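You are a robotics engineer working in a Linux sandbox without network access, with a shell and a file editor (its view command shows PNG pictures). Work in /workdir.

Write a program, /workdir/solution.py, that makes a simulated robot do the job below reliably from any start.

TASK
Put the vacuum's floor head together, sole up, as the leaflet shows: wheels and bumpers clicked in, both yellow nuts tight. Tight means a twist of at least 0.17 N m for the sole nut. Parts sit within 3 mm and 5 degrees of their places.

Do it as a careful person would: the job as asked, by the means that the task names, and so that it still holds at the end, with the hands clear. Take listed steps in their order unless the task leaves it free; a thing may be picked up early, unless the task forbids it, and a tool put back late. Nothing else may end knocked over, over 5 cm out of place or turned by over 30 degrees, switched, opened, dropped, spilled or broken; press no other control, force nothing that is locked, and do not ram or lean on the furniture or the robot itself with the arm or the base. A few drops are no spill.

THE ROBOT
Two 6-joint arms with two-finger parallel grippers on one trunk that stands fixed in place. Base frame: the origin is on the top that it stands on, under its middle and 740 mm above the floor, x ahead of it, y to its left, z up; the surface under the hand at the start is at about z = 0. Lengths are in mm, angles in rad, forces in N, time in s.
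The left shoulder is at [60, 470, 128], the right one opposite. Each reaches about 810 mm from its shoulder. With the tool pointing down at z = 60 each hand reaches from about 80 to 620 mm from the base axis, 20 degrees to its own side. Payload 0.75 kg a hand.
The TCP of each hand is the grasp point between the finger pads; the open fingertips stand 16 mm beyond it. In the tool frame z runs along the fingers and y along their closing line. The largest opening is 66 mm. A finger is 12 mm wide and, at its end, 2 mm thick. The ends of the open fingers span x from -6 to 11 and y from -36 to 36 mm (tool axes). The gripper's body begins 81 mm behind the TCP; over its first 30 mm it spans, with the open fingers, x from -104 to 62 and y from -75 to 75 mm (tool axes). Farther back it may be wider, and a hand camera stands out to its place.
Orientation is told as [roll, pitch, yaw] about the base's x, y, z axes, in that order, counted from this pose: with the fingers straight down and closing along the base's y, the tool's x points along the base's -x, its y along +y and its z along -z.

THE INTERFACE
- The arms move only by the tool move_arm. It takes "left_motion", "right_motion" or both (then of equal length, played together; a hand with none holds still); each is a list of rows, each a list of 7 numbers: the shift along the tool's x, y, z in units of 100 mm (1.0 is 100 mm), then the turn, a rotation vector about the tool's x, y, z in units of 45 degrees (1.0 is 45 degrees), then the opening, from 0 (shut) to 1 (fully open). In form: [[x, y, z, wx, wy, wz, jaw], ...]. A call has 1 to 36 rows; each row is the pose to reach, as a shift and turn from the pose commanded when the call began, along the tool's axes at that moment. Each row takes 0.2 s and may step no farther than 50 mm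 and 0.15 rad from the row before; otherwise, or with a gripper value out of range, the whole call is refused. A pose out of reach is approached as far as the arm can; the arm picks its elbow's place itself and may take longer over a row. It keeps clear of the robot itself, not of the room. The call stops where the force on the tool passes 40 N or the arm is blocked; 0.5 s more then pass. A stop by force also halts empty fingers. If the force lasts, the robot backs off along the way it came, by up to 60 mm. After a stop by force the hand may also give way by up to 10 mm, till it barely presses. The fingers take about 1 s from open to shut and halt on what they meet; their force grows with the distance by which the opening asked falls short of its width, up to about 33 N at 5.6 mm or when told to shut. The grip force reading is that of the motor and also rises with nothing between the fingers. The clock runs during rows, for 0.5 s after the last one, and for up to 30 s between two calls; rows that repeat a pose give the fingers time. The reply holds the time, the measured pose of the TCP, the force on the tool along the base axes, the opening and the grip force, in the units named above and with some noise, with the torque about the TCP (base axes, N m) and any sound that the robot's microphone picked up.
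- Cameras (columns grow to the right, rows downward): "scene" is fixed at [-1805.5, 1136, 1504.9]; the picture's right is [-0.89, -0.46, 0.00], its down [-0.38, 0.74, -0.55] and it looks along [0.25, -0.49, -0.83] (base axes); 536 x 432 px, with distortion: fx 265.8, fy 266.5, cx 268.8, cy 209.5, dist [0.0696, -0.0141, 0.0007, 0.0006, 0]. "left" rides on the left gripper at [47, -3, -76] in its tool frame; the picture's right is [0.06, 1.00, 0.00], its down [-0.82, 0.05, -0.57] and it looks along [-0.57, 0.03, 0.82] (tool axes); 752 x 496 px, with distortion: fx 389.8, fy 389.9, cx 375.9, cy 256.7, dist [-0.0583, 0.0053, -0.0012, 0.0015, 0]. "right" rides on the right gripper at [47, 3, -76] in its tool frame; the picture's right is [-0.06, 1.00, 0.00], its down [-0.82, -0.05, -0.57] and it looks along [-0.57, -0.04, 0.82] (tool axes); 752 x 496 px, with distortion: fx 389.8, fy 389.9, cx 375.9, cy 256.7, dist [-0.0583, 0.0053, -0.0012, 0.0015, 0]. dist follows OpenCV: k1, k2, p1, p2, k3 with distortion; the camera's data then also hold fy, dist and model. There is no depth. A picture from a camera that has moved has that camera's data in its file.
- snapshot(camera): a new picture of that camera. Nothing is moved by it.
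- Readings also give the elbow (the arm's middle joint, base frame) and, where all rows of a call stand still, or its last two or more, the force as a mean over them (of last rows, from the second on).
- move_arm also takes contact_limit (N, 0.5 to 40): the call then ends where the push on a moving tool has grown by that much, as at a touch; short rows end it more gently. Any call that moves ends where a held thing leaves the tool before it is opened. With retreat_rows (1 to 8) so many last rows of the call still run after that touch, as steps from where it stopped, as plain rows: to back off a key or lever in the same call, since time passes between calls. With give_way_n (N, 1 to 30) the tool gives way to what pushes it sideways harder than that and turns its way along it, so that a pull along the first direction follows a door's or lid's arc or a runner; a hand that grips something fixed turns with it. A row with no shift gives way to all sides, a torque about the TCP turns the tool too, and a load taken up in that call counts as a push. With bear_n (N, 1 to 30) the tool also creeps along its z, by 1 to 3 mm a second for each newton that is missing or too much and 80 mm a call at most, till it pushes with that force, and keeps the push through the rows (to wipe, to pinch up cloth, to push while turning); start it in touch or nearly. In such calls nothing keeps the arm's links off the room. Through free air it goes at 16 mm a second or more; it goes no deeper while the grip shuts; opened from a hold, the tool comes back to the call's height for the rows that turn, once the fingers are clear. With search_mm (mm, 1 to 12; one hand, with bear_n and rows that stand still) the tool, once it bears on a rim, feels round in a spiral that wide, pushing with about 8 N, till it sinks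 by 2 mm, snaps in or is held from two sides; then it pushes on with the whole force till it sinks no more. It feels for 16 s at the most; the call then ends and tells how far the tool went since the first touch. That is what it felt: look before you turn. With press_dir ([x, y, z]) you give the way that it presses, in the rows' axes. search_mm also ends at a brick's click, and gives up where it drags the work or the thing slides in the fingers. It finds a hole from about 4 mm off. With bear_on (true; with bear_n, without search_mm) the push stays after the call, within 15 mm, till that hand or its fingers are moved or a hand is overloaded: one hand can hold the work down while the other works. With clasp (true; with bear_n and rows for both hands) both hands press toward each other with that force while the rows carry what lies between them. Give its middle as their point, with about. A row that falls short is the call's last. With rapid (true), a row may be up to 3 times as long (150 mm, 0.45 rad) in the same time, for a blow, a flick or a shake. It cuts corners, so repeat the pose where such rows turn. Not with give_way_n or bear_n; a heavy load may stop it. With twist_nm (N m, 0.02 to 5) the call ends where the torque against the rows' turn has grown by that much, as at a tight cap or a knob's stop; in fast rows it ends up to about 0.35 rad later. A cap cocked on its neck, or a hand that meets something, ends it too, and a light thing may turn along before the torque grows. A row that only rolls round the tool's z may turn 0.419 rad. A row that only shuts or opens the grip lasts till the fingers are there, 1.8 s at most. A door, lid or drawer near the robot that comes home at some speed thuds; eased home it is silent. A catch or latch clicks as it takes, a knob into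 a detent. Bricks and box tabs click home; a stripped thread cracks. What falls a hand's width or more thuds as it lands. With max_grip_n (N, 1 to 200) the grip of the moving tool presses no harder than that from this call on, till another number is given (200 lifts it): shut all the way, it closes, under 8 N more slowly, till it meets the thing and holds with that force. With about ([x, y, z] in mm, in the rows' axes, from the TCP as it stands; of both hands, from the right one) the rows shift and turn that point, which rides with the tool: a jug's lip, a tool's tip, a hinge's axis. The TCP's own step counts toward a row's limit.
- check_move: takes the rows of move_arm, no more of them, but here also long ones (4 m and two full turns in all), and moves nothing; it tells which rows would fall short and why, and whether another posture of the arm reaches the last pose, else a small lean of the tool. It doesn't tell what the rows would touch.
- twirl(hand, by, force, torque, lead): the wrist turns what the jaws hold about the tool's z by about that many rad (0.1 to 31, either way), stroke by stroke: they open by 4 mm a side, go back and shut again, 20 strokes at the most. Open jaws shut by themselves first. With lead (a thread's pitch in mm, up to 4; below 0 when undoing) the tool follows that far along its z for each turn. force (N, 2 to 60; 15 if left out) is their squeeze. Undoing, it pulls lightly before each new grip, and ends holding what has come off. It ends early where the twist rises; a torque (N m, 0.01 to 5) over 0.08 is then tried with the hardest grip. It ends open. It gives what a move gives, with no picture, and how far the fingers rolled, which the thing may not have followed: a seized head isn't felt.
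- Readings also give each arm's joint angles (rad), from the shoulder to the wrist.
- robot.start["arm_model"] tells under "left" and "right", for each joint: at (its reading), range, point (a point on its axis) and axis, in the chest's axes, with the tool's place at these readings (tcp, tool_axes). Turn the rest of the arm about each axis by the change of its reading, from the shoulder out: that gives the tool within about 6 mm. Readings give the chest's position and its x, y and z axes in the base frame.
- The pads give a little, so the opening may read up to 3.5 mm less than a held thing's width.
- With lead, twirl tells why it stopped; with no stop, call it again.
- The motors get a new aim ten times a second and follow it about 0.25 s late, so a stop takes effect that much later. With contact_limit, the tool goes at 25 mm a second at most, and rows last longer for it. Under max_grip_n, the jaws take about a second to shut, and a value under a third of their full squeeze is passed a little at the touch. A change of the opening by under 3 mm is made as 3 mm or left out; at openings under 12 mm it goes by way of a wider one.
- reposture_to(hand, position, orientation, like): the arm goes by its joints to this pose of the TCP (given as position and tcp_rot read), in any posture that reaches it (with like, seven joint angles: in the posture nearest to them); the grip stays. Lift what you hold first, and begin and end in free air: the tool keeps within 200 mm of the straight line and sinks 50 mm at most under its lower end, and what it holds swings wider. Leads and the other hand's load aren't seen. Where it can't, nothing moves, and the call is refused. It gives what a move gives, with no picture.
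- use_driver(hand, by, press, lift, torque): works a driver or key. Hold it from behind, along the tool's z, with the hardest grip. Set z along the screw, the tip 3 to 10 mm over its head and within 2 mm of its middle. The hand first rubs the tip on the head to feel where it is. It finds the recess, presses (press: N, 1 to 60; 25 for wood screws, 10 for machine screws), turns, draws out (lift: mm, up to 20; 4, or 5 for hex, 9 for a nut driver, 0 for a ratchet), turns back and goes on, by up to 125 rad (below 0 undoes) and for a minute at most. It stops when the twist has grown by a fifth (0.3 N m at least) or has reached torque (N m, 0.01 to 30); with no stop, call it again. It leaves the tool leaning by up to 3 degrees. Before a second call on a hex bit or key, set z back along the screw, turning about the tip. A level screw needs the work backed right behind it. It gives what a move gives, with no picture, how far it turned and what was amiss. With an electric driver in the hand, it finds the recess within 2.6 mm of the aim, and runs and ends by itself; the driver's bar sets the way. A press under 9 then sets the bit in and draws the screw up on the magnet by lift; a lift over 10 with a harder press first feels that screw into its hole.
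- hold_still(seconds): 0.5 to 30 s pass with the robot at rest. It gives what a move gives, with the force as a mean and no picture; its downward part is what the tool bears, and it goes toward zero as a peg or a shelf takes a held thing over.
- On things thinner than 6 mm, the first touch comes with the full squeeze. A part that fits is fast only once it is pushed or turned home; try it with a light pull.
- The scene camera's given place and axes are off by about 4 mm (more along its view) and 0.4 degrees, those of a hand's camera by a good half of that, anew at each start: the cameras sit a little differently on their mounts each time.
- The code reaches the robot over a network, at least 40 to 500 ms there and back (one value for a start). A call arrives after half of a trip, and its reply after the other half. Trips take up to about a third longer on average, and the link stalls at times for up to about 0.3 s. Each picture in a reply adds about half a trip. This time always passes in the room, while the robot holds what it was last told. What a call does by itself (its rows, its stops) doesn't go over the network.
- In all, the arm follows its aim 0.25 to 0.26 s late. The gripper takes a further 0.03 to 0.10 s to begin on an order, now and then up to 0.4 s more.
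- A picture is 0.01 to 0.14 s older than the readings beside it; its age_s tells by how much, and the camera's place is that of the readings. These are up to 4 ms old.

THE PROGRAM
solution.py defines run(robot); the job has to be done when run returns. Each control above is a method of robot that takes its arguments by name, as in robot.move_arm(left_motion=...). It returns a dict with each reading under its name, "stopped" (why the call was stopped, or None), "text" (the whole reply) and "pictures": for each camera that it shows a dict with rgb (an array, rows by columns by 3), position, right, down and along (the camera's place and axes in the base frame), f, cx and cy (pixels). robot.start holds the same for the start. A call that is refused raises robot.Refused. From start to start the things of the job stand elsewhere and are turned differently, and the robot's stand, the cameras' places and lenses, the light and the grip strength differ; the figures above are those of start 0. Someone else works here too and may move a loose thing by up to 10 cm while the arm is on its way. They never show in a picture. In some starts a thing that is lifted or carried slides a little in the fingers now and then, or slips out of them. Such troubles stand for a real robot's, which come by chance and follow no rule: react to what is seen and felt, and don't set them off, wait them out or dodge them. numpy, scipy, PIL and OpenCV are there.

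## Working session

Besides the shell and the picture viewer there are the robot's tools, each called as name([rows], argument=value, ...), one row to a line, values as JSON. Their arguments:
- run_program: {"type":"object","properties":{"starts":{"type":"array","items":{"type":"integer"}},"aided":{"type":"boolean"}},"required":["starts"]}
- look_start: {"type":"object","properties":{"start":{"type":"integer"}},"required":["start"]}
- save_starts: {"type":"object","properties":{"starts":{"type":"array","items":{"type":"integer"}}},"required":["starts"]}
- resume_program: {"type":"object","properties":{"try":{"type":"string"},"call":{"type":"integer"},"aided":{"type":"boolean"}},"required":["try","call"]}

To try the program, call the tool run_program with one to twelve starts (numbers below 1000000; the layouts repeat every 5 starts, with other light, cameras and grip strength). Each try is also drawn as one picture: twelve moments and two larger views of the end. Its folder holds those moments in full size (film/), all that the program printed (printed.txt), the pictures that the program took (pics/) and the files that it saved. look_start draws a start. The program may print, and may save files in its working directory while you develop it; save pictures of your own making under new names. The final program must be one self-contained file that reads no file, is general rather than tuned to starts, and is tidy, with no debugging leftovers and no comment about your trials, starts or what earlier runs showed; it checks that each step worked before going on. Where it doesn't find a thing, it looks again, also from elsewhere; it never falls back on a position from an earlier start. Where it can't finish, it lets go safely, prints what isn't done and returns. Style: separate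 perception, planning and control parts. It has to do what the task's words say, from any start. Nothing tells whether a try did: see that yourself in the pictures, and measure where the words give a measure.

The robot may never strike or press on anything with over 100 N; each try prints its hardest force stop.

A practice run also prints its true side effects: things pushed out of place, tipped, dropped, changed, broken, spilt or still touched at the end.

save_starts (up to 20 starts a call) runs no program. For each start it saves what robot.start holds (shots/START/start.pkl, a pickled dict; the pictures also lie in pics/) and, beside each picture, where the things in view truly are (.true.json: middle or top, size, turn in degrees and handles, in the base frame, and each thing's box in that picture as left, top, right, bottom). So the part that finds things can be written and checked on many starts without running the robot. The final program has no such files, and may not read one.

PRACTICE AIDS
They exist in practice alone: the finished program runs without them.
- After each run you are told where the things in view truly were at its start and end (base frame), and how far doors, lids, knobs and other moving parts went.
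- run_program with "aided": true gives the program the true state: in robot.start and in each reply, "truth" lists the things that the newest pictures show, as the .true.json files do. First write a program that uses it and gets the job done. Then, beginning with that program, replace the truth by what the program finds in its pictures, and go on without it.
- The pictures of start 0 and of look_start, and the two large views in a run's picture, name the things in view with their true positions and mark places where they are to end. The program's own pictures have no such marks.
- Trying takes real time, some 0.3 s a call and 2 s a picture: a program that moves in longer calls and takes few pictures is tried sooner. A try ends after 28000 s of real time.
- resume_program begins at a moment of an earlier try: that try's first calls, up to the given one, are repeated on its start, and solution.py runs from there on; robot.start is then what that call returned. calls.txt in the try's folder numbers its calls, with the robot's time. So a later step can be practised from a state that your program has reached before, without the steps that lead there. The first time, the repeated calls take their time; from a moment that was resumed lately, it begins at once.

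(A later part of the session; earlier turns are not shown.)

```bash
cd /workdir && cat src/g_job.py
```

```text
# ======================================================================================
# Control: looking for things, and the handling of one part
# ======================================================================================

class Scout:
    """Takes the cameras round. Views are told for the left hand, as x, y, z, yaw and pitch."""

    SHELL_VIEWS = [(150, 20, 180, 0, 15), (190, 70, 110, -100, 0), (215, 60, 110, -170, 10)]
    TRAY_VIEWS = [(150, 270, 190, -90, 25), (170, 290, 150, 0, 20), (130, 290, 150, -180, 20)]
    FURTHER_VIEWS = [(x, y, 125, yaw, 15) for x, y, yaw in [(260, 40, -60), (130, 150, -120), (260, 170, -45), (70, 240, -120),
                                                           (180, 240, -60), (270, 300, -30), (50, 290, -90), (180, 340, -45)]]

    def __init__(self, world, arms):
        self.world, self.arms = world, arms

    def look(self, side, spot, kinds=(), fallen=False):
        arm = self.arms[side]
        if arm.load is None:
            arm.opening = WIDEST
        try:
            arm.take_turn().travel(mirrored(side, *spot))
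        except Mishap:
            return None
        view = self.world.view(arm.hand)
        if arm.load is None:
            view.track(arm.hand.fingers, drift=None)
        for thing in self.world.things:
            view.track(thing)
        for kind in kinds:
            if self.world.missing(kind):
                view.discover(kind, fallen)
        return view

    def survey(self):
        """Sees the shell and the trays from several sides, which also shows how far each arm's readings are off."""
        for side in ("right", "left"):
            for spot in self.SHELL_VIEWS:
                self.look(side, spot, [SHELL])
            for spot in self.TRAY_VIEWS:
                self.look(side, spot, (BUMPER, NUT, PLATE, BLOCK, WHEEL, ROLL))
        self.seek(SHELL, np.array(self.SHELL_VIEWS[0]))

    def views_round(self, point):
        """The views of the empty hands, the nearer ones first, with few changes of hand."""
        sides = sorted((side for side, arm in self.arms.items() if arm.load is None), reverse=bool(point[1] < 0))
        views = product(sides, self.SHELL_VIEWS + self.TRAY_VIEWS + self.FURTHER_VIEWS)
        return sorted(views, key=lambda view: np.linalg.norm(mirrored(view[0], *view[1])[:2, 3] - point[:2]) // 120)

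    def seek(self, kind, point):
        """Looks round, beginning near a point, till one more part of a kind is known beyond doubt."""
        missing = self.world.missing(kind)
        for side, spot in self.views_round(point):
            if 0 < missing == self.world.missing(kind):
                self.look(side, spot, [kind], fallen=True)

    def find_shell_again(self):
        for side, spot in self.views_round(self.world.shell.place[:3, 3])[:8]:
            view = self.look(side, spot)
            if view and view.track(self.world.shell, least=View.FOUND, search=True):
                return


class Fitter:
    """The steps by which a part is taken, set in and made fast. Each raises Mishap where it fails."""

    AIMS = [(0, 0), (0, 0), (0, -0.6), (0.6, 0), (0, 0.6), (-0.6, 0), (0.8, -0.8), (-0.8, -0.8), (-0.8, 0.8), (0.8, 0.8)]
    STROKE, TIGHT, WELL_TIGHT = 135 * DEG, 0.185, 0.27

    def __init__(self, world, planner, arms):
        self.world, self.planner, self.arms, self.taking = world, planner, arms, None

    def choose(self, moves, thing=None, alone=True):
        """The first of the moves that the robot finds within its reach and clear of itself."""
        barred = []
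        for move in moves:
            tools = [move.place @ move.hold] + ([] if thing is None or thing.held else [thing.stance @ move.hold])
            if len(barred) < 20 and not any(side == move.side and alike(tool, other, 1, 1) for tool in tools for side, other in barred):
                arm = self.arms[move.side].take_turn() if alone else self.arms[move.side]
                blocked = next((tool for tool in tools if arm.route_to(tool) is None), None)
                if blocked is None:
                    return arm, move
                barred.append((move.side, blocked))
        raise Mishap("neither hand gets there")

    def pick(self, arm, thing, move):
        kind, hold, planned = thing.kind, move.hold, thing.stance @ move.hold
        arm.opening = WIDEST
        arm.travel(raised(planned, 35))
        if not self.world.view(arm.hand).track(thing, search=True):
            self.world.things.remove(thing)
            raise Mishap(f"the {kind.name} is no longer where it was")
        self.world.level(thing)
        if not alike(thing.stance @ hold, planned, 12, 10):
            raise Mishap(f"the {kind.name} has been moved")
        planned = thing.stance @ hold
        self.planner.failed.append(planned)
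        arm.opening = min(move.width + 12, WIDEST)
        arm.glide(raised(planned, 22))
        arm.glide(planned)
        if not self.world.view(arm.hand).track(thing, least=View.GLIMPSED) or not alike(thing.stance @ hold, arm.tool, 6, 8):
            raise Mishap(f"the fingers didn't get round the {kind.name}")
        arm.settle(arm.hand.joints_for(thing.stance @ hold), 0.7)
        arm.set_jaws(0)
        self.taking = replace(move, goal=thing.stance, frame=None)
        self.check_grip(arm, kind)
        self.planner.failed.pop()
        self.world.belief.attach(thing, arm.hand.tool)
        self.world.disturb(thing, (0.6, 0.8, 0.4), 0.8)
        arm.glide(raised(arm.tool, 30))

    def grips(self, arm):
        return arm.opening == 0 and -4.5 < arm.hand.gap - self.taking.width < 3

    def check_grip(self, arm, kind):
        if not self.grips(arm):
            raise Mishap(f"the grip on the {kind.name} closed to {arm.hand.gap} mm")

    def see_shell(self, arm):
        view = self.world.view(arm.hand)
        if not view.track(self.world.shell, least=0.6, search=True):
            raise Mishap("the shell doesn't show where it was")
        return view

    def watch(self, arm):
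        """Measures the shell and the part in the hand in one picture."""
        thing = arm.load
        self.check_grip(arm, thing.kind)
        self.world.disturb(thing, 0.15, 0.2)
        if not self.see_shell(arm).track(thing, View.SLIDE, View.GLIMPSED):
            raise Mishap(f"the {thing.kind.name} doesn't show in the hand")

    def let_go(self, arm, thing):
        """Opens the hand, draws it up and sees how the part has come to rest."""
        arm.set_jaws(self.taking.width + thing.kind.hold.play)
        arm.glide(raised(arm.tool, 30))
        arm.set_jaws(WIDEST)
        self.world.disturb(self.world.shell, 0.5, 0.3)
        view = self.world.view(arm.hand)
        view.track(self.world.shell)
        if not view.track(thing, View.SETTLING, search=thing.parent is None):
            raise Mishap(f"the {thing.kind.name} didn't stay where it was put")

    def part_with(self, thing, move):
        """From now on a part is taken to rest at its goal, not to ride with the hand."""
        rest = raised(move.place, thing.kind.drop * (thing.kind is NUT and move.frame is not None))
        sinking = (rest - thing.stance)[2, 3]
        self.world.belief.attach(thing, move.frame)
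        thing.local = raised(thing.local, sinking)
        self.world.disturb(thing, 1, 1.2)

    def set_down(self, arm, thing, move):
        def tool_at(height):
            return raised(move.place, height) @ inverse(thing.stance) @ arm.tool

        arm.travel(tool_at(45))
        self.check_grip(arm, thing.kind)
        view = self.world.view(arm.hand)
        view.track(self.world.shell)
        view.track(thing, View.SLIDE, View.GLIMPSED)
        arm.glide(tool_at(8))
        arm.glide(tool_at(0), stride=4)
        self.part_with(thing, move)
        self.let_go(arm, thing)

    def dip(self, arm, entry):
        """Lowers the part in the hand through a pose of the tool.

        Only the shoulder moves till the part has entered: friction holds the other joints where they were brought."""
        foot = arm.load.local[:3, 3]
        joints, shoulder = arm.hand.joints_for(entry), np.eye(6)[1]
        lower = shoulder / -arm.kinematics.rates(joints, foot)[2, 1]
        arm.settle(joints - 2.5 * lower, 0.4, foot)
        travel = (joints + 6 * lower - arm.joints) * shoulder
        arm.follow([arm.joints + share * travel for share in (0.2, 0.4, 0.6, 0.8, 1)])

    def insert(self, arm, thing, move):
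        kind, shell, seat = thing.kind, self.world.shell, move.goal[:3, 3]

        def tool_at(height, aim=(0, 0)):
            return shell.place @ pose((*aim, height)) @ move.goal @ inverse(thing.stance) @ arm.tool

        inward = (-2 * np.sign(seat[0]), 0) if kind is BLOCK else (0, 0)
        planned = tool_at(kind.clear + 12, inward)
        arm.travel(planned)
        self.watch(arm)
        if not alike(planned, tool_at(kind.clear + 12, inward), 12, 8):
            raise Mishap(f"the {kind.name} has slid, or the shell has been moved")
        if kind is BLOCK:
            arm.glide(tool_at(kind.clear + 4, inward))
        for aim in self.AIMS:
            arm.glide(tool_at(kind.rim + 4, inward))
            self.watch(arm)
            self.dip(arm, tool_at(kind.rim, aim))
            self.world.disturb(shell, 0.3, 0.2)
            self.watch(arm)
            (_, _, height), angle = self.world.misfit(thing, seat)
            if height < kind.rim - 3 and angle < 4 * DEG:
                break
            arm.glide(raised(arm.tool, 5))
        else:
            raise Mishap(f"the {kind.name} doesn't go in")
        bottom = tool_at(kind.drop, aim)
        self.part_with(thing, move)
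        arm.glide(bottom, stride=4)
        if kind is NUT:
            arm.bear_down(arm.joints, 9)
            arm.roll(self.free_roll(arm, self.STROKE), 0.3)
        self.let_go(arm, thing)

    def touch(self, moves):
        """Sets shut fingertips on a seated part; gives the arm."""
        arm, move = self.choose(moves)
        arm.opening = WIDEST
        planned = move.place @ move.hold
        arm.travel(raised(planned, 22))
        self.see_shell(arm)
        if not alike(planned, move.place @ move.hold, 12, 8):
            raise Mishap("the shell has been moved")
        arm.set_jaws(0)
        arm.glide(raised(move.place @ move.hold, 5))
        arm.settle(arm.hand.joints_for(raised(move.place @ move.hold, 5)), 1.2)
        arm.glide(raised(move.place @ move.hold, -1), stride=4)
        return arm

    def press_home(self, thing):
        """Pushes a part ever harder until it clicks."""
        clicks = self.world.clicks
        arm = self.touch(self.planner.touches(thing, thing.kind.press))
        joints = arm.joints
        for force in (15, 21, 27, 32, 36, 40):
            if self.world.clicks == clicks:
                arm.bear_down(joints, force)
        arm.bear_down(joints, 0)
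        arm.glide(raised(arm.tool, 25))
        arm.set_jaws(WIDEST)
        self.world.disturb(thing, 0.7, 0.7)
        self.see_shell(arm).track(thing, View.SETTLING)

    @staticmethod
    def free_roll(arm, by):
        """The reading to which the tool can roll, of so much that is wanted."""
        for share in (1, 0.8, 0.6, 0.4, 0.2):
            path = arm.joints + np.outer(np.linspace(0, share * by, 12), np.eye(6)[5])
            bulk = np.vstack([apply(arm.kinematics.forward(joints + arm.hand.joints.errors), HAND_BULK) for joints in path])
            if abs(path[-1, 5]) < 165 * DEG and not meets_room(bulk) and arm.allows(path):
                return path[-1, 5]
        return arm.joints[5]

    def regrip(self, arm, nut, angle, pad):
        """Opens, rolls back to an angle and grips the nut anew with that spot of the pads; tells its height over the seat."""
        arm.set_jaws(NUT.hold.width + NUT.hold.play)
        arm.roll(angle, 0.4)
        self.world.disturb(self.world.shell, 0.3, 0.2)
        self.world.disturb(nut, (0.1, 0.1, 0.5), 0.2)
        self.see_shell(arm).track(nut, View.SETTLING)
        if not self.world.sits(nut, nut.seat):
            raise Mishap("the nut has left its stud")
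        self.world.centre(nut)
        height = self.world.misfit(nut, nut.seat)[0][2]
        over = apply(self.world.shell.place, nut.seat) + EZ * (FINGERTIP + 4 + 0.5 * height)
        arm.settle(arm.hand.joints_for(tool_over(over, heading(arm.tool) / DEG + 180) @ pose(-pad * EX)), 1.0)
        arm.set_jaws(0)
        self.check_grip(arm, NUT)
        return height

    def run_down(self, arm, nut, first, last):
        """Turns a nut, stroke by stroke, till it meets the plate; tells the twist that it took while it ran free."""
        twists = []
        for _ in range(int(10 * 2 * np.pi / (last - first))):
            height = self.regrip(arm, nut, first, 1.0)
            if height > NUT.drop - 1:
                arm.bear_down(arm.joints, 6)
            for angle in np.linspace(first, last, 2 if height > 2.5 and len(twists) > 3 else 4)[1:]:
                twist = arm.roll(angle, 0.4)
                idle = np.median(twists) if len(twists) > 2 else 0.1
                if twist > idle + 0.085 and height < 2.5:
                    return idle
                twists.append(twist)
        raise Mishap("the nut doesn't run down its stud")

    def tighten(self, arm, nut, first, idle):
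        """Turns a nut on in short strokes till it is well tight or the pads slip; tells the twist that it took."""
        twists, bests = [], [0, 0]
        for _ in range(7):
            self.regrip(arm, nut, first, 3.0)
            gap, best = arm.hand.gap, bests[-1]
            for step in range(1, 6):
                twists.append(arm.roll(first + step * 6 * DEG, 3 * DEG) - idle)
                best = max(best, sum(twists[-3:]) / 3)
                if best > self.WELL_TIGHT or arm.hand.gap < gap - 1:
                    break
            if best > self.WELL_TIGHT or self.TIGHT < best < bests[-2] + 0.015:
                break
            bests.append(best)
        return best

    def screw(self, nut):
        """Screws a nut tight with one hand while the other one holds the head down by its far end."""
        helper = self.touch(self.planner.steadyings(-np.sign(nut.seat[0])))
        helper.bear_down(helper.joints, 12)
        arm, move = self.choose(self.planner.touches(nut, NUT.hold, [helper.partner.side]), alone=False)
        self.taking = move
        arm.opening = WIDEST
        arm.travel(raised(move.place @ move.hold, 35))
        self.see_shell(arm)
        arm.opening = NUT.hold.width + NUT.hold.play
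        arm.glide(raised(move.place @ move.hold, 22))
        arm.settle(arm.hand.joints_for(raised(move.place @ move.hold, 22)), 1.0)
        arm.glide(raised(move.place @ move.hold, 4))
        middle, first, last = arm.joints[5], self.free_roll(arm, -self.STROKE), self.free_roll(arm, self.STROKE)
        first = max(first, min(middle - self.STROKE / 2, last - self.STROKE))
        if last - first < self.STROKE / 3:
            raise Mishap("the hand has no room to turn the nut")
        idle = self.run_down(arm, nut, first, min(last, first + self.STROKE))
        twist = self.tighten(arm, nut, first, idle)
        nut.fast = twist > self.TIGHT
        print(f"The nut took a twist of {twist:.2f} N m.")
        arm.set_jaws(NUT.hold.width + NUT.hold.play)
        arm.roll(middle, 0.4)
        helper.bear_down(helper.joints, 0)
        helper.rise()
        self.let_go(arm, nut)


# ======================================================================================
# The job
# ======================================================================================

class Assembly:
    ATTEMPTS = 10

    def __init__(self, robot):
        self.world = World(robot)
        self.arms = {side: Arm(robot, self.world, side) for side in self.world.hands}
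        self.arms["left"].partner, self.arms["right"].partner = self.arms["right"], self.arms["left"]
        self.planner, self.scout = Planner(self.world), Scout(self.world, self.arms)
        self.fitter = Fitter(self.world, self.planner, self.arms)
        self.part, self.clicks = None, 0

    def open_steps(self):
        return [(kind, seat) for kind in LEAFLET_ORDER for seat in kind.seats
                if not any(thing.fast and self.world.sits(thing, seat) for thing in self.world.all_of(kind))]

    def next_part(self, kind, seat):
        """Keeps to the part that was begun with; else takes the nearest spare one, or looks for one."""
        def nearest():
            spare = [thing for thing in self.world.all_of(kind) if thing.seat in (None, seat)]
            return min(spare, key=lambda thing: (thing.doubtful, np.linalg.norm(thing.place[:3, 3] - where)), default=None)

        if self.part not in self.world.things:
            where = apply(self.world.shell.place, seat) if self.part is None else self.part.place[:3, 3]
            if self.part is not None or nearest() is None or nearest().doubtful:
                self.scout.seek(kind, where)
            self.part = nearest()
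        return self.part

    def advance(self, thing, seat):
        """Brings a part one move nearer to its seat, or makes it fast there; tells whether it is done."""
        if thing.held or not self.world.sits(thing, seat):
            thing.seat, thing.fast = None, False
            arm, move = self.fitter.choose(self.planner.moves(thing, seat), thing)
            if not thing.held:
                self.fitter.pick(arm, thing, move.hold)
            if move.frame is None:
                self.fitter.set_down(arm, thing, move)
                return False
            self.fitter.insert(arm, thing, move)
            if not self.world.sits(thing, seat):
                raise Mishap(f"the {thing.kind.name} isn't in its seat")
        thing.seat = seat
        if thing.kind is NUT and not thing.fast:
            self.fitter.screw(thing)
        elif not thing.fast:
            if thing.kind.press is not None and self.world.clicks == self.clicks:
                self.fitter.press_home(thing)
            thing.fast = thing.kind.press is None or self.world.clicks > self.clicks
        return thing.fast

    def free_hands(self):
        """Draws both hands up, with nothing in them but what they are meant to carry."""
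        for arm in self.arms.values():
            if arm.load is not None and not self.fitter.grips(arm):
                lost = arm.load
                self.world.belief.attach(lost, None)
                self.world.things.remove(lost)
            if arm.load is None and arm.opening == 0 and arm.hand.gap > 1:
                arm.set_jaws(arm.hand.gap + 6)
        for arm in self.arms.values():
            arm.rise()

    def recover(self):
        self.free_hands()
        self.scout.find_shell_again()

    def fill(self, kind, seat):
        """Works at one seat till its part is fast; tells whether a part is in it, so that the job can go on."""
        self.part, self.clicks, upset, loose = None, self.world.clicks, False, 0
        for _ in range(self.ATTEMPTS):
            try:
                if upset:
                    self.recover()
                upset = False
                if self.next_part(kind, seat) is None:
                    print(f"No {kind.name} was found.")
                    return False
                fast = self.advance(self.part, seat)
                loose += self.part.seat == seat
                if fast or loose == 3:
                    return True
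            except Mishap as mishap:
                print(f"Trying again, as {mishap}.")
                upset = True
        return False

    def leave(self):
        """Puts back what is still in a hand, looks the work over and takes both hands out of the way."""
        with suppress(Mishap):
            self.free_hands()
        for arm in self.arms.values():
            if arm.load is not None:
                with suppress(Mishap):
                    self.fitter.set_down(arm.take_turn(), arm.load, self.fitter.taking)
        for arm in self.arms.values():
            self.scout.look(arm.side, Scout.SHELL_VIEWS[0])
            with suppress(Mishap):
                arm.travel(rest_pose(arm.side))

    def build(self):
        if self.world.shell is None:
            self.scout.survey()
        for kind, seat in self.open_steps():
            if self.world.shell is None or not self.fill(kind, seat):
                break
        self.leave()
        undone = ", ".join(kind.name for kind, _ in self.open_steps())
        print(f"Not in place or not fast: {undone}." if undone else "The floor head is put together.")
        if self.world.cracked:
            print("Something was heard to crack.")


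def run(robot):
    Assembly(robot).build()
```

```bash
cd /workdir && cat src/a_geometry.py src/b_parts.py
```

```text
from contextlib import suppress
from dataclasses import dataclass, replace
from functools import cached_property
from itertools import product

import cv2
import numpy as np
from numpy.lib.stride_tricks import sliding_window_view
from scipy.spatial import ConvexHull
from scipy.spatial.distance import cdist
from scipy.spatial.transform import Rotation


# ======================================================================================
# Geometry: poses are 4 x 4 matrices, lengths are in mm
# ======================================================================================

DEG = np.pi / 180
EX, EY, EZ = np.eye(3)
FINGERS_DOWN = np.diag([-1.0, 1.0, -1.0])
PURPLE, TEAL, YELLOW, RED, PALE, DARK, PLAIN = range(7)


def unit(v):
    v = np.asarray(v, float)
    return v / np.maximum(np.linalg.norm(v, axis=-1, keepdims=True), 1e-12)


def wrap(angle, period=2 * np.pi):
    return (angle + period / 2) % period - period / 2


def turn(vector):
    return cv2.Rodrigues(np.array(vector, float))[0]


def turn_vector(matrix):
    return Rotation.from_matrix(matrix[:3, :3]).as_rotvec()


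def pose(position=(0, 0, 0), axes=None):
    result = np.eye(4)
    result[:3, 3] = position
    if axes is not None:
        result[:3, :3] = axes
    return result


def flat_pose(x, y, z, yaw=0.0):
    return pose((x, y, z), turn(EZ * yaw))


def inverse(a):
    return pose(-a[:3, :3].T @ a[:3, 3], a[:3, :3].T)


def apply(a, points):
    return np.asarray(points, float) @ a[:3, :3].T + a[:3, 3]


def heading(a):
    return np.arctan2(a[1, 0], a[0, 0])


def nudged(a, step):
    """The pose a, shifted by step[:3] and turned by step[3:] in its own axes."""
    return a @ pose(step[:3], turn(step[3:]))


def offset(a, b):
    """The step that nudges a to b."""
    between = inverse(a) @ b
    return np.r_[between[:3, 3], turn_vector(between)]


def alike(a, b, shift, degrees):
    step = offset(a, b)
    return np.linalg.norm(step[:3]) < shift and np.linalg.norm(step[3:]) < degrees * DEG


def adjoint(a):
    """Turns a small step in the axes of the pose a into the same motion in the outer axes."""
    x, y, z = a[:3, 3]
    result = np.zeros((6, 6))
    result[:3, :3] = result[3:, 3:] = a[:3, :3]
    result[:3, 3:] = np.array([(0, -z, y), (z, 0, -x), (-y, x, 0)]) @ a[:3, :3]
    return result


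def angle_between(u, v):
    return np.arccos(np.clip(unit(u) @ unit(v), -1, 1))


class Solid:
    """A convex body, given by its corners."""

    def __init__(self, corners, colour=PLAIN, outlined=True):
        self.corners = np.asarray(corners, float)
        self.colour, self.outlined = colour, outlined
        hull = ConvexHull(self.corners)
        self.planes = np.unique(hull.equations.round(5), axis=0)
        self.middle = (self.corners.min(0) + self.corners.max(0)) / 2
        self.radius = np.linalg.norm(self.corners - self.middle, axis=1).max()
        self.edges = []
        for face, neighbours in enumerate(hull.neighbors):
            for k, other in enumerate(neighbours):
                normals = hull.equations[[face, other], :3]
                if other > face and normals[0] @ normals[1] < 0.9999:
                    self.edges.append((np.delete(hull.simplices[face], k), normals))

    def contains(self, points):
        return (points @ self.planes[:, :3].T + self.planes[:, 3]).max(-1) < 0


def box(xs, ys, zs, colour=PLAIN, outlined=True):
    return Solid([(x, y, z) for x in xs for y in ys for z in zs], colour, outlined)


def slab(xs, outline, colour):
    """A convex outline in y and z, drawn out along x."""
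    return Solid([(x, y, z) for x in xs for y, z in outline], colour)


def ring(centre, radius, axis=2, sides=24):
    angles = np.arange(sides) * 2 * np.pi / sides
    u, v = np.eye(3)[(axis + 1) % 3], np.eye(3)[(axis + 2) % 3]
    return np.asarray(centre, float) + radius * (np.outer(np.cos(angles), u) + np.outer(np.sin(angles), v))


def turned(centre, profile, colour, axis=2, sides=24):
    """A round body; the profile lists (place along the axis, radius)."""
    rings = [ring(np.asarray(centre) + np.eye(3)[axis] * at, r, axis, sides) for at, r in profile]
    return Solid(np.vstack(rings), colour)


class Shape:
    """A rigid thing made of convex bodies, with points along the edges that a camera can see.

    Marks are further lines on it, each as (points, the way that it faces, colour)."""

    def __init__(self, solids, marks=()):
        self.solids = solids
        rows = np.array([row for solid in solids if solid.outlined for ends, normals in solid.edges
                         for row in self._samples(*solid.corners[ends], normals, solid.colour)]).reshape(-1, 14)
        rows = list(rows[self._exposed(rows)])
        for line, normal, colour in marks:
            for a, b in zip(line[:-1], line[1:]):
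                rows += self._samples(np.array(a, float), np.array(b, float), [unit(normal)] * 2, colour)
        rows = np.array(rows).reshape(-1, 14)
        self.points, self.tangents, self.lengths = rows[:, :3], rows[:, 3:6], rows[:, 12]
        self.normals, self.colours = rows[:, 6:12].reshape(-1, 2, 3), rows[:, 13].astype(int)
        bend = (self.normals[:, 0] * self.normals[:, 1]).sum(1)
        self.rounded = (bend > np.cos(24 * DEG)) & (bend < 0.9999)
        self.corners = np.vstack([solid.corners for solid in solids] or [self.points])
        self.middle = (self.corners.min(0) + self.corners.max(0)) / 2
        self.radius = np.linalg.norm(self.corners - self.middle, axis=1).max()

    @staticmethod
    def _samples(a, b, normals, colour):
        length = np.linalg.norm(b - a)
        count = max(1, round(length / np.clip(length / 16, 2.0, 3.0)))
        return [np.r_[a + (b - a) * (k + 0.5) / count, (b - a) / length, normals[0], normals[1], length / count, colour]
                for k in range(count)]

    def _exposed(self, rows):
        """Which edge points are neither buried nor on a seam between flush faces."""
        points, tangents, first, second = rows[:, :3], rows[:, 3:6], rows[:, 6:9], rows[:, 9:12]
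        aside = np.cross(tangents, first)
        filled = sum(self.contains(points + 0.15 * (np.cos(angle) * first + np.sin(angle) * aside)).astype(int)
                     for angle in (np.arange(16) + 0.5) * np.pi / 8)
        blunt = ((first * second).sum(1) > np.cos(40 * DEG)) & ~self.contains(points + 0.1 * (first + second))
        return blunt | ((filled != 8) & (filled < 15))

    @cached_property
    def probes(self):
        """For each colour, points spread through the bodies of that colour."""
        random = np.random.default_rng(0)
        result = {}
        for colour in {solid.colour for solid in self.solids}:
            bodies = [solid for solid in self.solids if solid.colour == colour]
            corners = np.vstack([solid.corners for solid in bodies])
            points = random.uniform(corners.min(0), corners.max(0), (4000, 3))
            result[colour] = points[np.any([solid.contains(points) for solid in bodies], axis=0)][:100]
        return result

    @cached_property
    def _batches(self):
        """The bodies' middles, radii and planes, stacked by their number of faces."""
        groups = [[solid for solid in self.solids if len(solid.planes) == count]
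                  for count in {len(solid.planes) for solid in self.solids}]
        return [[np.array([getattr(solid, name) for solid in group]) for name in ("middle", "radius", "planes")]
                for group in groups]

    def contains(self, points):
        inside = np.zeros(len(points), bool)
        for middles, radii, planes in self._batches:
            which, body = np.nonzero(cdist(points, middles) < radii)
            heights = np.einsum("nkj,nj->nk", planes[body, :, :3], points[which]) + planes[body, :, 3]
            inside[which[(heights < 0).all(1)]] = True
        return inside

    def hides(self, eye, points):
        rays, distances = unit(points - eye), np.linalg.norm(points - eye, axis=1)
        hidden = np.zeros(len(points), bool)
        for middles, radii, planes in self._batches:
            which, body = np.nonzero((rays @ (middles - eye).T) ** 2 > ((middles - eye) ** 2).sum(1) - radii ** 2)
            rate = np.einsum("nkj,nj->nk", planes[body, :, :3], rays[which]) + 1e-12
            reach = -(planes[..., :3] @ eye + planes[..., 3])[body] / rate
            enter, leave = np.where(rate < 0, reach, 0).max(1), np.where(rate > 0, reach, np.inf).min(1)
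            hidden[which[(leave - enter > 0.05) & (enter < distances[which] - 0.6)]] = True
        return hidden

    def seen_from(self, eye):
        """Indices of the edge points that show from this place."""
        facing = np.einsum("nkj,nj->nk", self.normals, eye - self.points) > 0
        chosen = np.flatnonzero(np.where(self.rounded, facing[:, 0] != facing[:, 1], facing.any(1)))
        return chosen[~self.hides(eye, self.points[chosen])]


# ======================================================================================
# The parts and the gripper: shapes, seats and holds
# The shell's axes: origin under the trough's middle, x along the trough, y toward the neck
# ======================================================================================

SIDES = (-1, 1)
FINGERTIP = 16.5
TIPS = (3.5, 0, FINGERTIP)
WIDEST = 66.0


def fork(xs, middle, half_width, heights, slot, chamfer, colour):
    """Two prongs with a slot between them; heights are those of the foot, the slot's floor and the top."""
    foot, floor, top = heights
    prong = [(slot, foot), (half_width, foot), (half_width, top), (slot + chamfer[0], top), (slot, top - chamfer[1])]
    return [box(xs, (middle - slot, middle + slot), (foot, floor), colour),
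            *(slab(xs, [(middle + side * y, z) for y, z in prong], colour) for side in SIDES)]


def hole(centre, radius, colour, facing=EZ):
    rim = ring(centre, radius, sides=16)
    return np.vstack([rim, rim[:1]]), facing, colour


def shell_shape():
    length, foot, floor, top = (-129.4, 129.4), 0.9, 4.1, 34
    solids = [box(length, (-29.7, 86.4), (foot, floor), PURPLE), turned((0, 0, 17.5), [(29.7, 17.1), (115, 17.1)], DARK, 1)]
    for s in SIDES:
        solids += [box(length, (s * 26.2, s * 29.7), (floor, top), PURPLE),
                   box((s * 113.6, s * 129.4), (-26.2, 26.2), (floor, top), PURPLE),
                   box((s * 97.3, s * 100.3), (-26.2, 26.2), (floor, 11), PURPLE),
                   box((s * 80.4, s * 129.6), (-43.5, -29.7), (foot, 7.9), PURPLE),
                   turned((s * 52, 65, 0), [(floor, 10), (20, 10)], PURPLE),
                   turned((s * 52, 65, 0), [(20, 3), (34.9, 3), (36.4, 2)], PLAIN, sides=16)]
        solids += [box((s * 100.3, s * 113.6), (t * 12.6, t * 26.2), (floor, 11), PURPLE) for t in SIDES]
        solids += [turned((s * x, -37.8, 0), [(7.9, 3), (25.2, 3), (26.6, 2)], PURPLE, sides=16) for x in (90, 120)]
        for inner, outer in ((93.5, 99.4), (118.5, 124.4)):
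            solids += fork((s * inner, s * outer), 65, 13, (floor, 21.9, 31.3), 3.4, (1.9, 3), PURPLE)
    return Shape(solids)


def block_shape():
    return Shape(fork((-6, 6), 0, 12, (0, 14, 29), 4.45, (2.55, 4.5), PALE))


def roll_shape():
    tuft = box((-1.4, 1.4), (-1.4, 1.4), (11.3, 16.7)).corners
    tufts = [Solid((tuft + 4.02 * k * EX) @ turn(EX * (90 * row - 9 + 3.66 * abs(k)) * DEG).T, (RED, PLAIN)[row % 2])
             for row in range(4) for k in range(-22, 23)]
    return Shape([turned((0, 0, 0), [(-94.2, 11.5), (94.2, 11.5)], DARK, 0),
                  turned((0, 0, 0), [(-111.8, 4), (111.8, 4)], PLAIN, 0, 16), *tufts])


def wheel_shape():
    return Shape([turned((0, 0, 0), [(-7.1, 14.8), (-5, 18.1), (5, 18.1), (7.1, 14.8)], DARK, 0, 32),
                  turned((0, 0, 0), [(-8.7, 10.2), (8.7, 10.2)], YELLOW, 0),
                  turned((0, 0, 0), [(-16, 3), (16, 3)], PLAIN, 0, 16)])


def bumper_shape():
    return Shape([box((-24, 24), (-7, 7), (0, 24), TEAL)],
                 [hole((s * 15, 0, 12 + 12 * t), 3.5, TEAL, t * EZ) for s in SIDES for t in SIDES])


def plate_shape():
    solids = [box((-130, 130), (-30, -19.5), (0, 4.9), DARK), box((-130, 130), (19.3, 35.2), (0, 4.9), DARK),
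              box((-35, 35), (22, 33), (4.9, 7.7), RED)]
    for s in SIDES:
        solids += [box((s * 96.3, s * 130), (-19.5, 19.3), (0, 4.9), DARK),
                   box((s * 39, s * 65), (31, 35), (-9.5, 0), DARK),
                   box((s * 39, s * 65), (31, 77), (-14, -9.5), DARK)]
    return Shape(solids, [hole((s * 52, 65, -9.5), 3.6, DARK) for s in SIDES])


def nut_shape():
    rib = np.array([(x, s * y, z) for s in SIDES
                    for x, y, z in [(9, 2.1, 0), (12.45, 1.6, 0), (12.45, 1.6, 12), (11.65, 1.45, 13.2), (9, 2.1, 13.2)]])
    return Shape([turned((0, 0, 0), [(0, 11.45), (12, 11.45), (13.2, 10.7)], YELLOW),
                  *(Solid(rib @ turn(EZ * angle * DEG), YELLOW) for angle in range(0, 360, 30))],
                 [hole((0, 0, 0), 3.5, YELLOW, -EZ)])


def finger_solids(gap):
    """Both fingers in the tool's axes, a little larger than they are."""
    blade = [(-2.2, -0.7, 17.2), (9.7, -0.7, 17.2), (9.7, 2, 17.2), (-2.2, 2, 17.2),
             (-18, 3.2, -26), (-18, 22, -26), (17.5, 3.2, -26), (17.5, 23.5, -26)]
    middle = [(-18, 3.2, -26), (-18, 22, -26), (17.5, 3.2, -26), (17.5, 23.5, -26),
              (-22, 5, -62), (-22, 42, -62), (22, 6, -39), (24, 42, -62), (10, 6, -62)]
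    root = [(x, y, z) for y in (10, 75) for x, z in [(8, -44), (19, -38), (23, -43), (27, -52), (25, -62), (-15, -62)]]
    return [Solid([(x, s * (gap / 2 + y), z) for x, y, z in corners], outlined=False)
            for s in SIDES for corners in (blade, middle, root)]


def open_fingers_shape():
    """The lines by which the open fingertips stand out in their own camera's picture."""
    line = [(16.3, 22.2, -25.7), (8.8, 0.2, 17.0), (-1.4, 0.0, 16.4), (-16.5, 4.1, -25.7)]
    return Shape([], [([(x, s * (WIDEST / 2 + y), z) for x, y, z in line], -EZ, PLAIN) for s in SIDES])


@dataclass(frozen=True)
class Hold:
    """Where the fingers meet a part: at `centre`, with their spot `pad`, closing along one of `lines`.

    The tool may lean by any of `leans` about that line, and opens by `play` beyond the width to let go."""
    centre: tuple
    lines: tuple
    width: float
    pad: tuple
    leans: tuple = (0,)
    play: float = 0


@dataclass(frozen=True, eq=False)
class Kind:
    """A sort of part.

    colours: the least share of each colour's bodies that has to show in that colour
    crispness: the share of its outline that usually shows as edges
    twins: in how many turns about the upright it looks the same
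    rest: the height of its origin as it is laid out
    falls: the turns, in degrees about its axes, by which it may come to lie after a fall
    round_about: its axis of revolution, if it has one
    seats: where its origin belongs in the shell
    clear, rim, drop: the heights over the seat at which it is clear of the shell, enters its guide, and is let go
    press: where the shut fingertips push it home, if it clicks in
    detour: how much effort it is worth to save setting it down on the way"""
    name: str
    shape: Shape
    colours: dict
    crispness: float
    twins: int = 1
    rest: float = 0
    falls: tuple = ()
    round_about: int = None
    seats: tuple = ()
    clear: float = 0
    rim: float = 0
    drop: float = 0
    hold: Hold = None
    press: Hold = None
    detour: float = np.inf

    @property
    def count(self):
        return max(1, len(self.seats))

    def lying(self, axes, spot=(0, 0, 0)):
        """Its pose with these axes, touching the ground under its middle."""
        corners = self.shape.corners @ axes.T
        return pose(np.subtract(spot, (*(axes @ self.shape.middle)[:2], corners[:, 2].min())), axes)

    @property
    def spin(self):
        """The spread of its turn about the upright, where that is neither known nor of any use."""
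        return np.diag(np.eye(6)[5] * (self.round_about == 2) * (10 * DEG) ** 2)


def twins_of(kind, place):
    return [place @ flat_pose(0, 0, 0, 2 * np.pi * k / kind.twins) for k in range(kind.twins)]


LEANS = (0, -8, 8, -16, 16, -24, 24, -32, 32)
ALL_ROUND = tuple(turn(EZ * angle * DEG) @ EX for angle in range(0, 180, 30))

SHELL = Kind("shell", shell_shape(), {PURPLE: 0.3}, crispness=0.5)
BLOCK = Kind("bearing block", block_shape(), {PALE: 0.2}, crispness=0.45, twins=2, rest=4,
             falls=(0 * EX, 90 * EX, 90 * EY, 180 * EX),
             seats=((-107, 0, 4), (107, 0, 4)), clear=30, rim=7, drop=0.5, detour=2,
             hold=Hold((0, 0, 23), (EY,), 24, (5.7, 0, 10.5), LEANS, 8))
ROLL = Kind("brush roll", roll_shape(), {DARK: 0.3, RED: 0.2}, crispness=0.36, twins=2, rest=26, round_about=0,
            falls=(0 * EX, 45 * EX, 90 * EX, 135 * EX),
            seats=((0, 0, 22),), clear=17, rim=16, drop=1,
            hold=Hold((0, 0, 0), (EY,), 31, (2.5, 0, 12.5), LEANS[:3], 3))
WHEEL = Kind("wheel", wheel_shape(), {DARK: 0.3, YELLOW: 0.01}, crispness=0.34, twins=2, rest=26, round_about=0,
             falls=(0 * EY, 54 * EY),
             seats=((109, 65, 25), (-109, 65, 25)), clear=25, rim=15.5, drop=1, detour=8,
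             hold=Hold((0, 0, 0), (EY,), 36, (2.5, 0, 9.5), LEANS, 8),
             press=Hold((0, 0, 18), (EX,), 0, TIPS))
BUMPER = Kind("bumper", bumper_shape(), {TEAL: 0.5}, crispness=0.52, twins=2, rest=4,
              falls=(0 * EX, 90 * EX, 90 * EY),
              seats=((-105, -37.8, 8), (105, -37.8, 8)), clear=26, rim=18.5, drop=7, detour=3,
              hold=Hold((0, 0, 19), (EX,), 48, (2.5, 0, 11.5), LEANS, 8),
              press=Hold((0, 0, 24), ALL_ROUND[1:], 0, TIPS, LEANS[:3]))
PLATE = Kind("sole plate", plate_shape(), {DARK: 0.3, RED: 0.4}, crispness=0.5, rest=22,
             falls=(13 * EX,),
             seats=((0, 0, 34),), clear=17, rim=16.4, drop=0.5,
             hold=Hold((18, 27.25, 2.5), (EY,), 16, (2.5, 0, 12.5), LEANS[:3], 5))
NUT = Kind("nut", nut_shape(), {YELLOW: 0.6}, crispness=0.32, twins=12, rest=4, round_about=2,
           falls=(0 * EX, 90 * EX, 180 * EX),
           seats=((52, 65, 25), (-52, 65, 25)), clear=17, rim=11.4, drop=5.5, detour=2,
           hold=Hold((0, 0, 9), ALL_ROUND, 24.5, (1, 0, 11.5), (0,), 7))
LEAFLET_ORDER = (BLOCK, ROLL, WHEEL, BUMPER, PLATE, NUT)
FINGERS = Kind("fingers", open_fingers_shape(), {}, crispness=0.7)
```

```bash
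cd /workdir && cat src/d_world.py
```

```text
# ======================================================================================
# Perception: one Kalman filter over the arms' errors, the cameras' mounts and all parts
# ======================================================================================

class Kinematics:
    """An arm's joints: waist, shoulder, elbow, forearm roll, wrist pitch and tool roll, zero when stretched up."""

    LIMITS = np.array([(-172, 172), (-90, 80), (8, 164), (-172, 172), (8, 123), (-172, 172)]) * DEG

    def __init__(self, model, chest):
        shoulder, elbow, wrist = np.array(model["point"], float)[[1, 3, 5]]
        self.shoulder = shoulder + np.round(chest)
        self.lengths = np.linalg.norm([elbow - shoulder, wrist - elbow, model["tcp"] - wrist], axis=1)

    def chain(self, joints):
        """The tool's pose, and how a turn of each joint moves the base frame's origin and axes."""
        upper, fore, hand = self.lengths
        at, twists = pose(self.shoulder), []
        for angle, axis, length in zip(joints, (EZ, EY, EY, EZ, EY, EZ), (0, upper, fore, 0, hand, 0)):
            twists.append(adjoint(at)[:, 3:] @ axis)
            axes = turn(axis * angle)
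            at = at @ pose(axes[:, 2] * length, axes)
        return at, np.array(twists).T

    def forward(self, joints):
        return self.chain(joints)[0]

    def rates(self, joints, point=(0, 0, 0)):
        """How each joint shifts a point of the tool and turns the tool, in base axes."""
        tool, twists = self.chain(joints)
        return adjoint(pose(-apply(tool, point))) @ twists

    def solve(self, tool):
        upper, fore, hand = self.lengths
        x, y, height = tool[:3, 3] - hand * tool[:3, 2] - self.shoulder
        elbow = np.arccos(np.clip((x * x + y * y + height ** 2 - upper ** 2 - fore ** 2) / (2 * upper * fore), -1, 1))
        shoulder = np.arctan2(np.hypot(x, y), height) - np.arctan2(fore * np.sin(elbow), upper + fore * np.cos(elbow))
        waist = np.arctan2(y, x)
        wrist = (turn(EZ * waist) @ turn(EY * (shoulder + elbow))).T @ tool[:3, :3]
        return np.array([waist, shoulder, elbow, np.arctan2(wrist[1, 2], wrist[0, 2]),
                         np.arccos(np.clip(wrist[2, 2], -1, 1)), np.arctan2(wrist[2, 1], -wrist[2, 0])])

    def margin(self, joints):
        return np.minimum(joints - self.LIMITS[:, 0], self.LIMITS[:, 1] - joints).min()


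def spread_of(shift, degrees):
    """The covariance of a pose that is unsure by so many mm along, and degrees about, its axes."""
    return np.diag(np.r_[np.broadcast_to(shift, 3), np.broadcast_to(degrees, 3) * DEG] ** 2)


class Frame:
    """A pose that the filter estimates, relative to another frame or, with no parent, to the base."""

    def __init__(self, parent, local):
        self.parent, self.local, self.slot = parent, local, None

    @property
    def place(self):
        return self.local if self.parent is None else self.parent.place @ self.local

    def twists(self):
        return adjoint(self.place)

    def correct(self, step):
        self.local = nudged(self.local, step)


class Joints(Frame):
    """The tool's pose by the joints' readings; what is estimated is how far each reading is off."""

    def __init__(self, kinematics, read):
        super().__init__(None, kinematics.forward(read))
        self.kinematics, self.read, self.errors = kinematics, read, np.zeros(6)

    def twists(self):
        return self.kinematics.chain(self.read + self.errors)[1]

    def correct(self, step):
        self.errors = self.errors + step
        self.follow(self.read)

    def follow(self, read):
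        self.read, self.local = read, self.kinematics.forward(read + self.errors)


class Thing(Frame):
    """A part, or a double that stands for one at a place that is only being tried; merit tells of its best sighting."""

    def __init__(self, kind, parent, local, original=None, fallen=False):
        super().__init__(parent, local)
        self.kind, self.original, self.fallen = kind, original, fallen
        self.merit, self.seat, self.fast = 0.0, None, False

    @property
    def held(self):
        return self.parent is not None and not isinstance(self.parent, Thing)

    @property
    def doubtful(self):
        return self.merit < (View.FOUND + View.SURE) / 2

    @property
    def stance(self):
        """Its pose without its spin about its own axle, which matters neither to holds nor to seats."""
        _, y, z = -self.local[2, :3] if self.held else self.place[2, :3]
        return self.place @ pose(axes=turn(-EX * np.arctan2(y, z) * (self.kind.round_about == 0)))

    def unrest(self, shift, degrees):
        """A spread that is given along and about its parent's axes, in its own axes."""
        axes = adjoint(pose(axes=self.local[:3, :3].T))
        if self.kind is SHELL:
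            axes[2:5] *= 0.03
        return axes @ spread_of(shift, degrees) @ axes.T

    def vagueness(self):
        """The spread of a place that was found by colour alone."""
        yaw = max(4, 300 / self.kind.shape.radius)
        if not self.fallen:
            return self.unrest((6, 6, 2.5), (2, 2, yaw))
        return self.unrest((6, 6, 5), yaw) + spread_of(0, (15 * (self.kind is ROLL), 0, 0))


class Filter:
    def __init__(self):
        self.frames, self.covariance = [], np.zeros((0, 0))

    def add(self, frame, spread):
        frame.slot = slice(len(self.covariance), len(self.covariance) + 6)
        self.covariance = np.pad(self.covariance, (0, 6))
        self.frames.append(frame)
        self.loosen(frame, spread)
        return frame

    def loosen(self, frame, spread):
        self.covariance[frame.slot, frame.slot] += spread

    def fade(self, frame, kept, spread):
        """Lets a frame fall back toward no offset, with the given spread in the long run."""
        frame.local = nudged(np.eye(4), kept * offset(np.eye(4), frame.local))
        self.covariance[frame.slot] *= kept
        self.covariance[:, frame.slot] *= kept
        self.loosen(frame, (1 - kept ** 2) * spread)

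    def _rates(self, viewer, frame):
        rates = np.zeros((6, len(self.covariance)))
        for link, sign in ((frame, 1), (viewer, -1)):
            while link is not None and link.slot is not None:
                rates[:, link.slot] += sign * link.twists()
                link = link.parent
        return adjoint(inverse(frame.place)) @ rates

    def relative(self, viewer, frame):
        """A frame's pose in the axes of another one (None: the base), and its spread."""
        rates = self._rates(viewer, frame)
        return frame.place if viewer is None else inverse(viewer.place) @ frame.place, rates @ self.covariance @ rates.T

    def attach(self, frame, parent):
        change = np.eye(len(self.covariance))
        change[frame.slot] = self._rates(parent, frame)
        frame.local, frame.parent = self.relative(parent, frame)[0], parent
        self.covariance = change @ self.covariance @ change.T

    def fuse(self, viewer, frame, place, information, pull=0.0):
        """Takes in the evidence that the frame lies at this place in the viewer's axes."""
        taken = np.zeros(len(self.covariance))
        for _ in range(3):
            guess, spread = self.relative(viewer, frame)
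            rates = self._rates(viewer, frame)
            gain = self.covariance @ rates.T @ np.linalg.inv(np.eye(6) + information @ spread)
            step = gain @ (pull + information @ (offset(guess, place) + rates @ taken)) - taken
            taken += step
            for each in self.frames:
                each.correct(step[each.slot])
        self.covariance -= gain @ information @ rates @ self.covariance
        self.covariance = (self.covariance + self.covariance.T) / 2 + np.diag((0.03 * taken) ** 2)


class Hand:
    """What is known of one gripper: where it truly is, where its camera sits, how far it is open."""

    JOINT_ERRORS = np.diag((np.array([1.0, 1.2, 1.2, 4.0, 4.0, 4.0]) * DEG) ** 2)
    SLACK = spread_of((0.4, 0.4, 0.6), 0.2)

    def __init__(self, side, start, belief):
        self.side, self.belief = side, belief
        self.kinematics = Kinematics(start["arm_model"][side], start["chest position"])
        read, data = self.pose_in(start), start["pictures"][side]
        camera = pose(data["position"], turn(turn_vector(np.c_[data["right"], data["down"], data["along"]])))
        self.joints = belief.add(Joints(self.kinematics, self.kinematics.solve(read)), self.JOINT_ERRORS)
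        self.tool = belief.add(Frame(self.joints, np.eye(4)), self.SLACK)
        self.camera = belief.add(Frame(self.tool, inverse(read) @ camera), spread_of(2.5, 0.4))
        self.fingers = belief.add(Thing(FINGERS, self.tool, np.eye(4)), spread_of(0.4, 0.3))
        model = start["arm_model"][side]
        at = self.kinematics.solve(pose(np.add(model["tcp"], np.round(start["chest position"])), np.transpose(model["tool_axes"])))
        self.senses = np.sign((np.delete(model["axis"], 2, 0) * self.kinematics.chain(at)[1][3:].T).sum(1))
        self.zeros = at - self.senses * np.delete(model["at"], 2)
        self.follow(start)

    def pose_in(self, reply):
        return pose(reply[self.side + "_position"],
                    Rotation.from_euler("xyz", reply[self.side + "_tcp_rot"]).as_matrix() @ FINGERS_DOWN)

    def follow(self, reply):
        self.gap, self.posture = reply[self.side + "_finger_gap"], [float(q) for q in reply[self.side + "_joint angles"]]
        read = self.zeros + self.senses * np.delete(self.posture, 2)
        read += 0.3 * np.clip(wrap(self.kinematics.solve(self.pose_in(reply)) - read), -0.15 * DEG, 0.15 * DEG)
        self.belief.fade(self.tool, np.exp(-np.linalg.norm(read - self.joints.read) / 0.8), self.SLACK)
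        self.joints.follow(read)

    def joints_for(self, tool):
        """The readings at which the tool truly has this pose."""
        read = self.kinematics.solve(tool @ inverse(self.tool.local)) - self.joints.errors
        return np.r_[read[:5], wrap(read[5])]


class World:
    """Everything that is known of the scene."""

    BENCH = np.array([(x, y, 0.0) for x in np.arange(-60, 352, 4) for y in np.arange(-456, 457, 4)])

    def __init__(self, robot):
        self.robot, self.belief, self.things = robot, Filter(), []
        self.clicks, self.cracked = 0, False
        self.hands = {side: Hand(side, robot.start, self.belief) for side in ("left", "right")}
        for side, hand in self.hands.items():
            if hand.gap > WIDEST - 0.5:
                View(self, hand, robot.start["pictures"][side]).track(hand.fingers, drift=None)

    @property
    def shell(self):
        return next(iter(self.all_of(SHELL)), None)

    def all_of(self, kind):
        return [thing for thing in self.things if thing.kind is kind]

    def missing(self, kind):
        """How many parts of a kind have not yet been seen beyond doubt."""
        return kind.count - sum(not thing.doubtful for thing in self.all_of(kind))

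    def follow(self, reply):
        sounds = " ".join(line for line in reply["text"].splitlines() if line.startswith("heard"))
        self.clicks += "snap" in sounds or "click" in sounds
        self.cracked |= "crack" in sounds
        for hand in self.hands.values():
            hand.follow(reply)

    def view(self, hand):
        return View(self, hand, self.robot.snapshot(camera=hand.side)["pictures"][hand.side])

    def has_room(self, thing, place, merit):
        """Whether a part could lie at this place without being inside another one that is better attested."""
        points = apply(place, thing.kind.shape.probes[next(iter(thing.kind.colours))])
        return all(other.kind.shape.contains(apply(inverse(other.place), points)).mean() < 0.06 for other in self.things
                   if thing not in (other, other.parent) and (other.merit >= merit or not other.doubtful))

    def misfit(self, thing, seat):
        """How far a part is from a seat, along the shell's axes, and by what angle."""
        place = inverse(self.shell.place @ pose(seat)) @ thing.stance
        if thing.kind.round_about == 2:
            return place[:3, 3], angle_between(place[:3, 2], EZ)
        return place[:3, 3], min(np.linalg.norm(turn_vector(twin)) for twin in twins_of(thing.kind, place))

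    def sits(self, thing, seat):
        """Whether a part is in its seat, or has only to be pushed or screwed down into it."""
        (x, y, z), angle = self.misfit(thing, seat)
        return (np.hypot(x, y) < 2.8 and -3 < z < 2.5 + thing.kind.drop * (not thing.fast)
                and angle < max(5 * DEG, 2.8 / thing.kind.shape.radius))

    def centre(self, nut):
        """Takes a nut to stand upright on its stud, which shows its height the more exactly."""
        upright = flat_pose(*nut.seat[:2], nut.local[2, 3], heading(nut.local))
        self.belief.fuse(self.shell, nut, upright, np.linalg.inv(spread_of((0.3, 0.3, 100), (0.5, 0.5, 100))))

    def put(self, thing, double):
        """Takes a thing to lie about where its double does, whatever was known of it."""
        if thing not in self.things:
            self.things.append(self.belief.add(thing, 0))
        thing.parent, thing.local = None, double.local
        self.belief.covariance[thing.slot] = self.belief.covariance[:, thing.slot] = 0
        self.belief.loosen(thing, double.vagueness())

    def disturb(self, thing, shift, degrees):
        self.belief.loosen(thing, thing.unrest(shift, degrees))

    def level(self, thing):
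        """Takes a part to rest level on one of its faces, unless the pictures speak against it."""
        up, axes = thing.place[2, :3], thing.stance[:3, :3]
        upright = max([*axes.T, *-axes.T], key=lambda axis: axis[2])
        tilt = np.cross(thing.place[:3, :3].T @ upright, up)
        spread = self.belief.relative(None, thing)[1][3:, 3:] + np.eye(3) * (0.3 * DEG) ** 2
        if tilt @ np.linalg.solve(spread, tilt) < 12:
            information = np.pad((np.eye(3) - np.outer(up, up)) / (0.3 * DEG) ** 2, (3, 0))
            self.belief.fuse(None, thing, nudged(thing.place, np.r_[0, 0, 0, tilt]), information)


class View:
    """A picture, and the drawing of what it shows into the world. A fit's merit is about 1 for a plain sight."""

    GLIMPSED, SEEN, FOUND, SURE = 0.3, 0.45, 0.68, 0.9
    NUDGE = (4, 4, 1), (0.5, 0.5, 3)
    SLIDE = (4, 0.7, 4), (2, 7, 2)
    SETTLING = (2.5, 2.5, 4), 4

    def __init__(self, world, hand, data):
        self.world, self.belief, self.camera, self.picture = world, world.belief, hand.camera, Picture(data)
        self.grippers = [(Shape(finger_solids(each.gap)), each.fingers) for each in world.hands.values()]

    def screens(self, thing):
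        """What may stand in the way of a thing."""
        back = inverse(self.camera.place)
        others = [(other.kind.shape, other) for other in self.world.things
                  if thing.original is None or thing.original not in (other, other.parent)]
        middle = apply(back @ thing.place, thing.kind.shape.middle)
        result = []
        for shape, frame in self.grippers + others:
            centre = apply(back @ frame.place, shape.middle)
            nearest = middle * np.clip(centre @ middle / (middle @ middle), 0, 1)
            if frame is not thing and np.linalg.norm(centre - nearest) < shape.radius + thing.kind.shape.radius + 20:
                result.append((shape, back @ frame.place))
        return result

    def fit(self, thing, extra, count=3):
        guess, spread = self.belief.relative(self.camera, thing)
        screens = self.screens(thing)
        fit = fit_shape(self.picture, thing.kind.shape, guess, spread + extra + thing.kind.spin, screens, count)
        fit.merit *= (1 if colours_agree(self.picture, thing.kind, fit.place, screens) else 0.5) / thing.kind.crispness
        return fit

    def believe(self, thing, fit):
        """Fuses a fit, allowing for edges that show a little off their true place."""
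        sight = fit.focus - inverse(fit.place)[:3, 3]
        floor = spread_of(0.1, 0.03) + 100 * thing.kind.spin
        floor[:3, :3] += np.outer(sight, sight) * (0.8 / fit.extent) ** 2
        damping = np.linalg.inv(np.eye(6) + fit.information @ floor)
        self.belief.fuse(self.camera, thing, fit.place, damping @ fit.information, damping @ fit.pull)
        thing.merit = max(thing.merit, fit.merit)

    def track(self, thing, drift=NUDGE, least=SEEN, search=False):
        """Measures a thing anew; tells whether it showed with the least merit.

        It is sought at its place, within the drift and, with search, as far off as someone may have moved it."""
        def beats(other):
            return other.merit > max(1.1 * fit.merit + 0.02, self.SURE if thing.fast else min(1.5 * least, self.FOUND))

        fit, drifted, anew = self.fit(thing, thing.unrest(0.3, 0.2), count=2), 0, None
        for scale in (1, 3) if drift is not None else ():
            spread = scale ** 2 * thing.unrest(*drift)
            if (scale == 1 or thing.held and fit.merit < self.SURE) and beats(moved := self.fit(thing, spread, 2 + scale)):
                fit, drifted = moved, spread
        if search and fit.merit < self.SURE:
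            spots = World.BENCH[np.linalg.norm(World.BENCH[:, :2] - thing.place[:2, 3], axis=1) < 120]
            for moved, double in self.sightings(thing, spots, 5, True)[:1]:
                if beats(moved):
                    fit, anew = moved, double
        if anew is not None:
            self.world.put(thing, anew)
        else:
            self.belief.loosen(thing, drifted)
        if fit.merit > least:
            self.believe(thing, fit)
        return fit.merit > least

    def sightings(self, thing, spots, count, fallen):
        """Where else a thing might lie, as it is laid out or also fallen; each is a fit and the double that it began with."""
        kind, back = thing.kind, inverse(self.camera.place)
        fingers = [(shape, back @ frame.place) for shape, frame in self.grippers]
        for other in self.world.all_of(kind):
            if other is not thing and not other.doubtful:
                spots = spots[np.linalg.norm(spots[:, :2] - other.place[:2, 3], axis=1) > 16]
        lies = [flat_pose(0, 0, kind.rest)] + [kind.lying(turn(fall * DEG), 2 * EZ) for fall in kind.falls if fallen]
        found = []
        for lie in lies:
            for place in poses_by_colour(self.picture, kind, self.camera.place, lie, spots, fingers, count):
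                double = Thing(kind, None, place, thing, lie is not lies[0])
                fit = self.fit(double, double.vagueness(), count=2 + double.fallen)
                fit.merit -= 0.05 * double.fallen
                if fit.merit > self.FOUND and self.world.has_room(thing, self.camera.place @ fit.place, fit.merit):
                    found.append((fit, double))
        return sorted(found, key=lambda item: -item[0].merit)

    def discover(self, kind, fallen):
        """Looks for parts of a kind that the world doesn't know of; where there are too many, the least sure ones go."""
        world = self.world
        for fit, double in self.sightings(Thing(kind, None, None), World.BENCH, 3 + 3 * world.missing(kind), fallen):
            thing = Thing(kind, None, None)
            if world.has_room(thing, self.camera.place @ fit.place, fit.merit):
                world.put(thing, double)
                self.believe(thing, fit)
        for rank, thing in enumerate(sorted(world.all_of(kind), key=lambda thing: (thing.seat is None, -thing.merit))):
            if rank >= kind.count or thing.doubtful and not world.has_room(thing, thing.place, thing.merit):
                world.things.remove(thing)
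```

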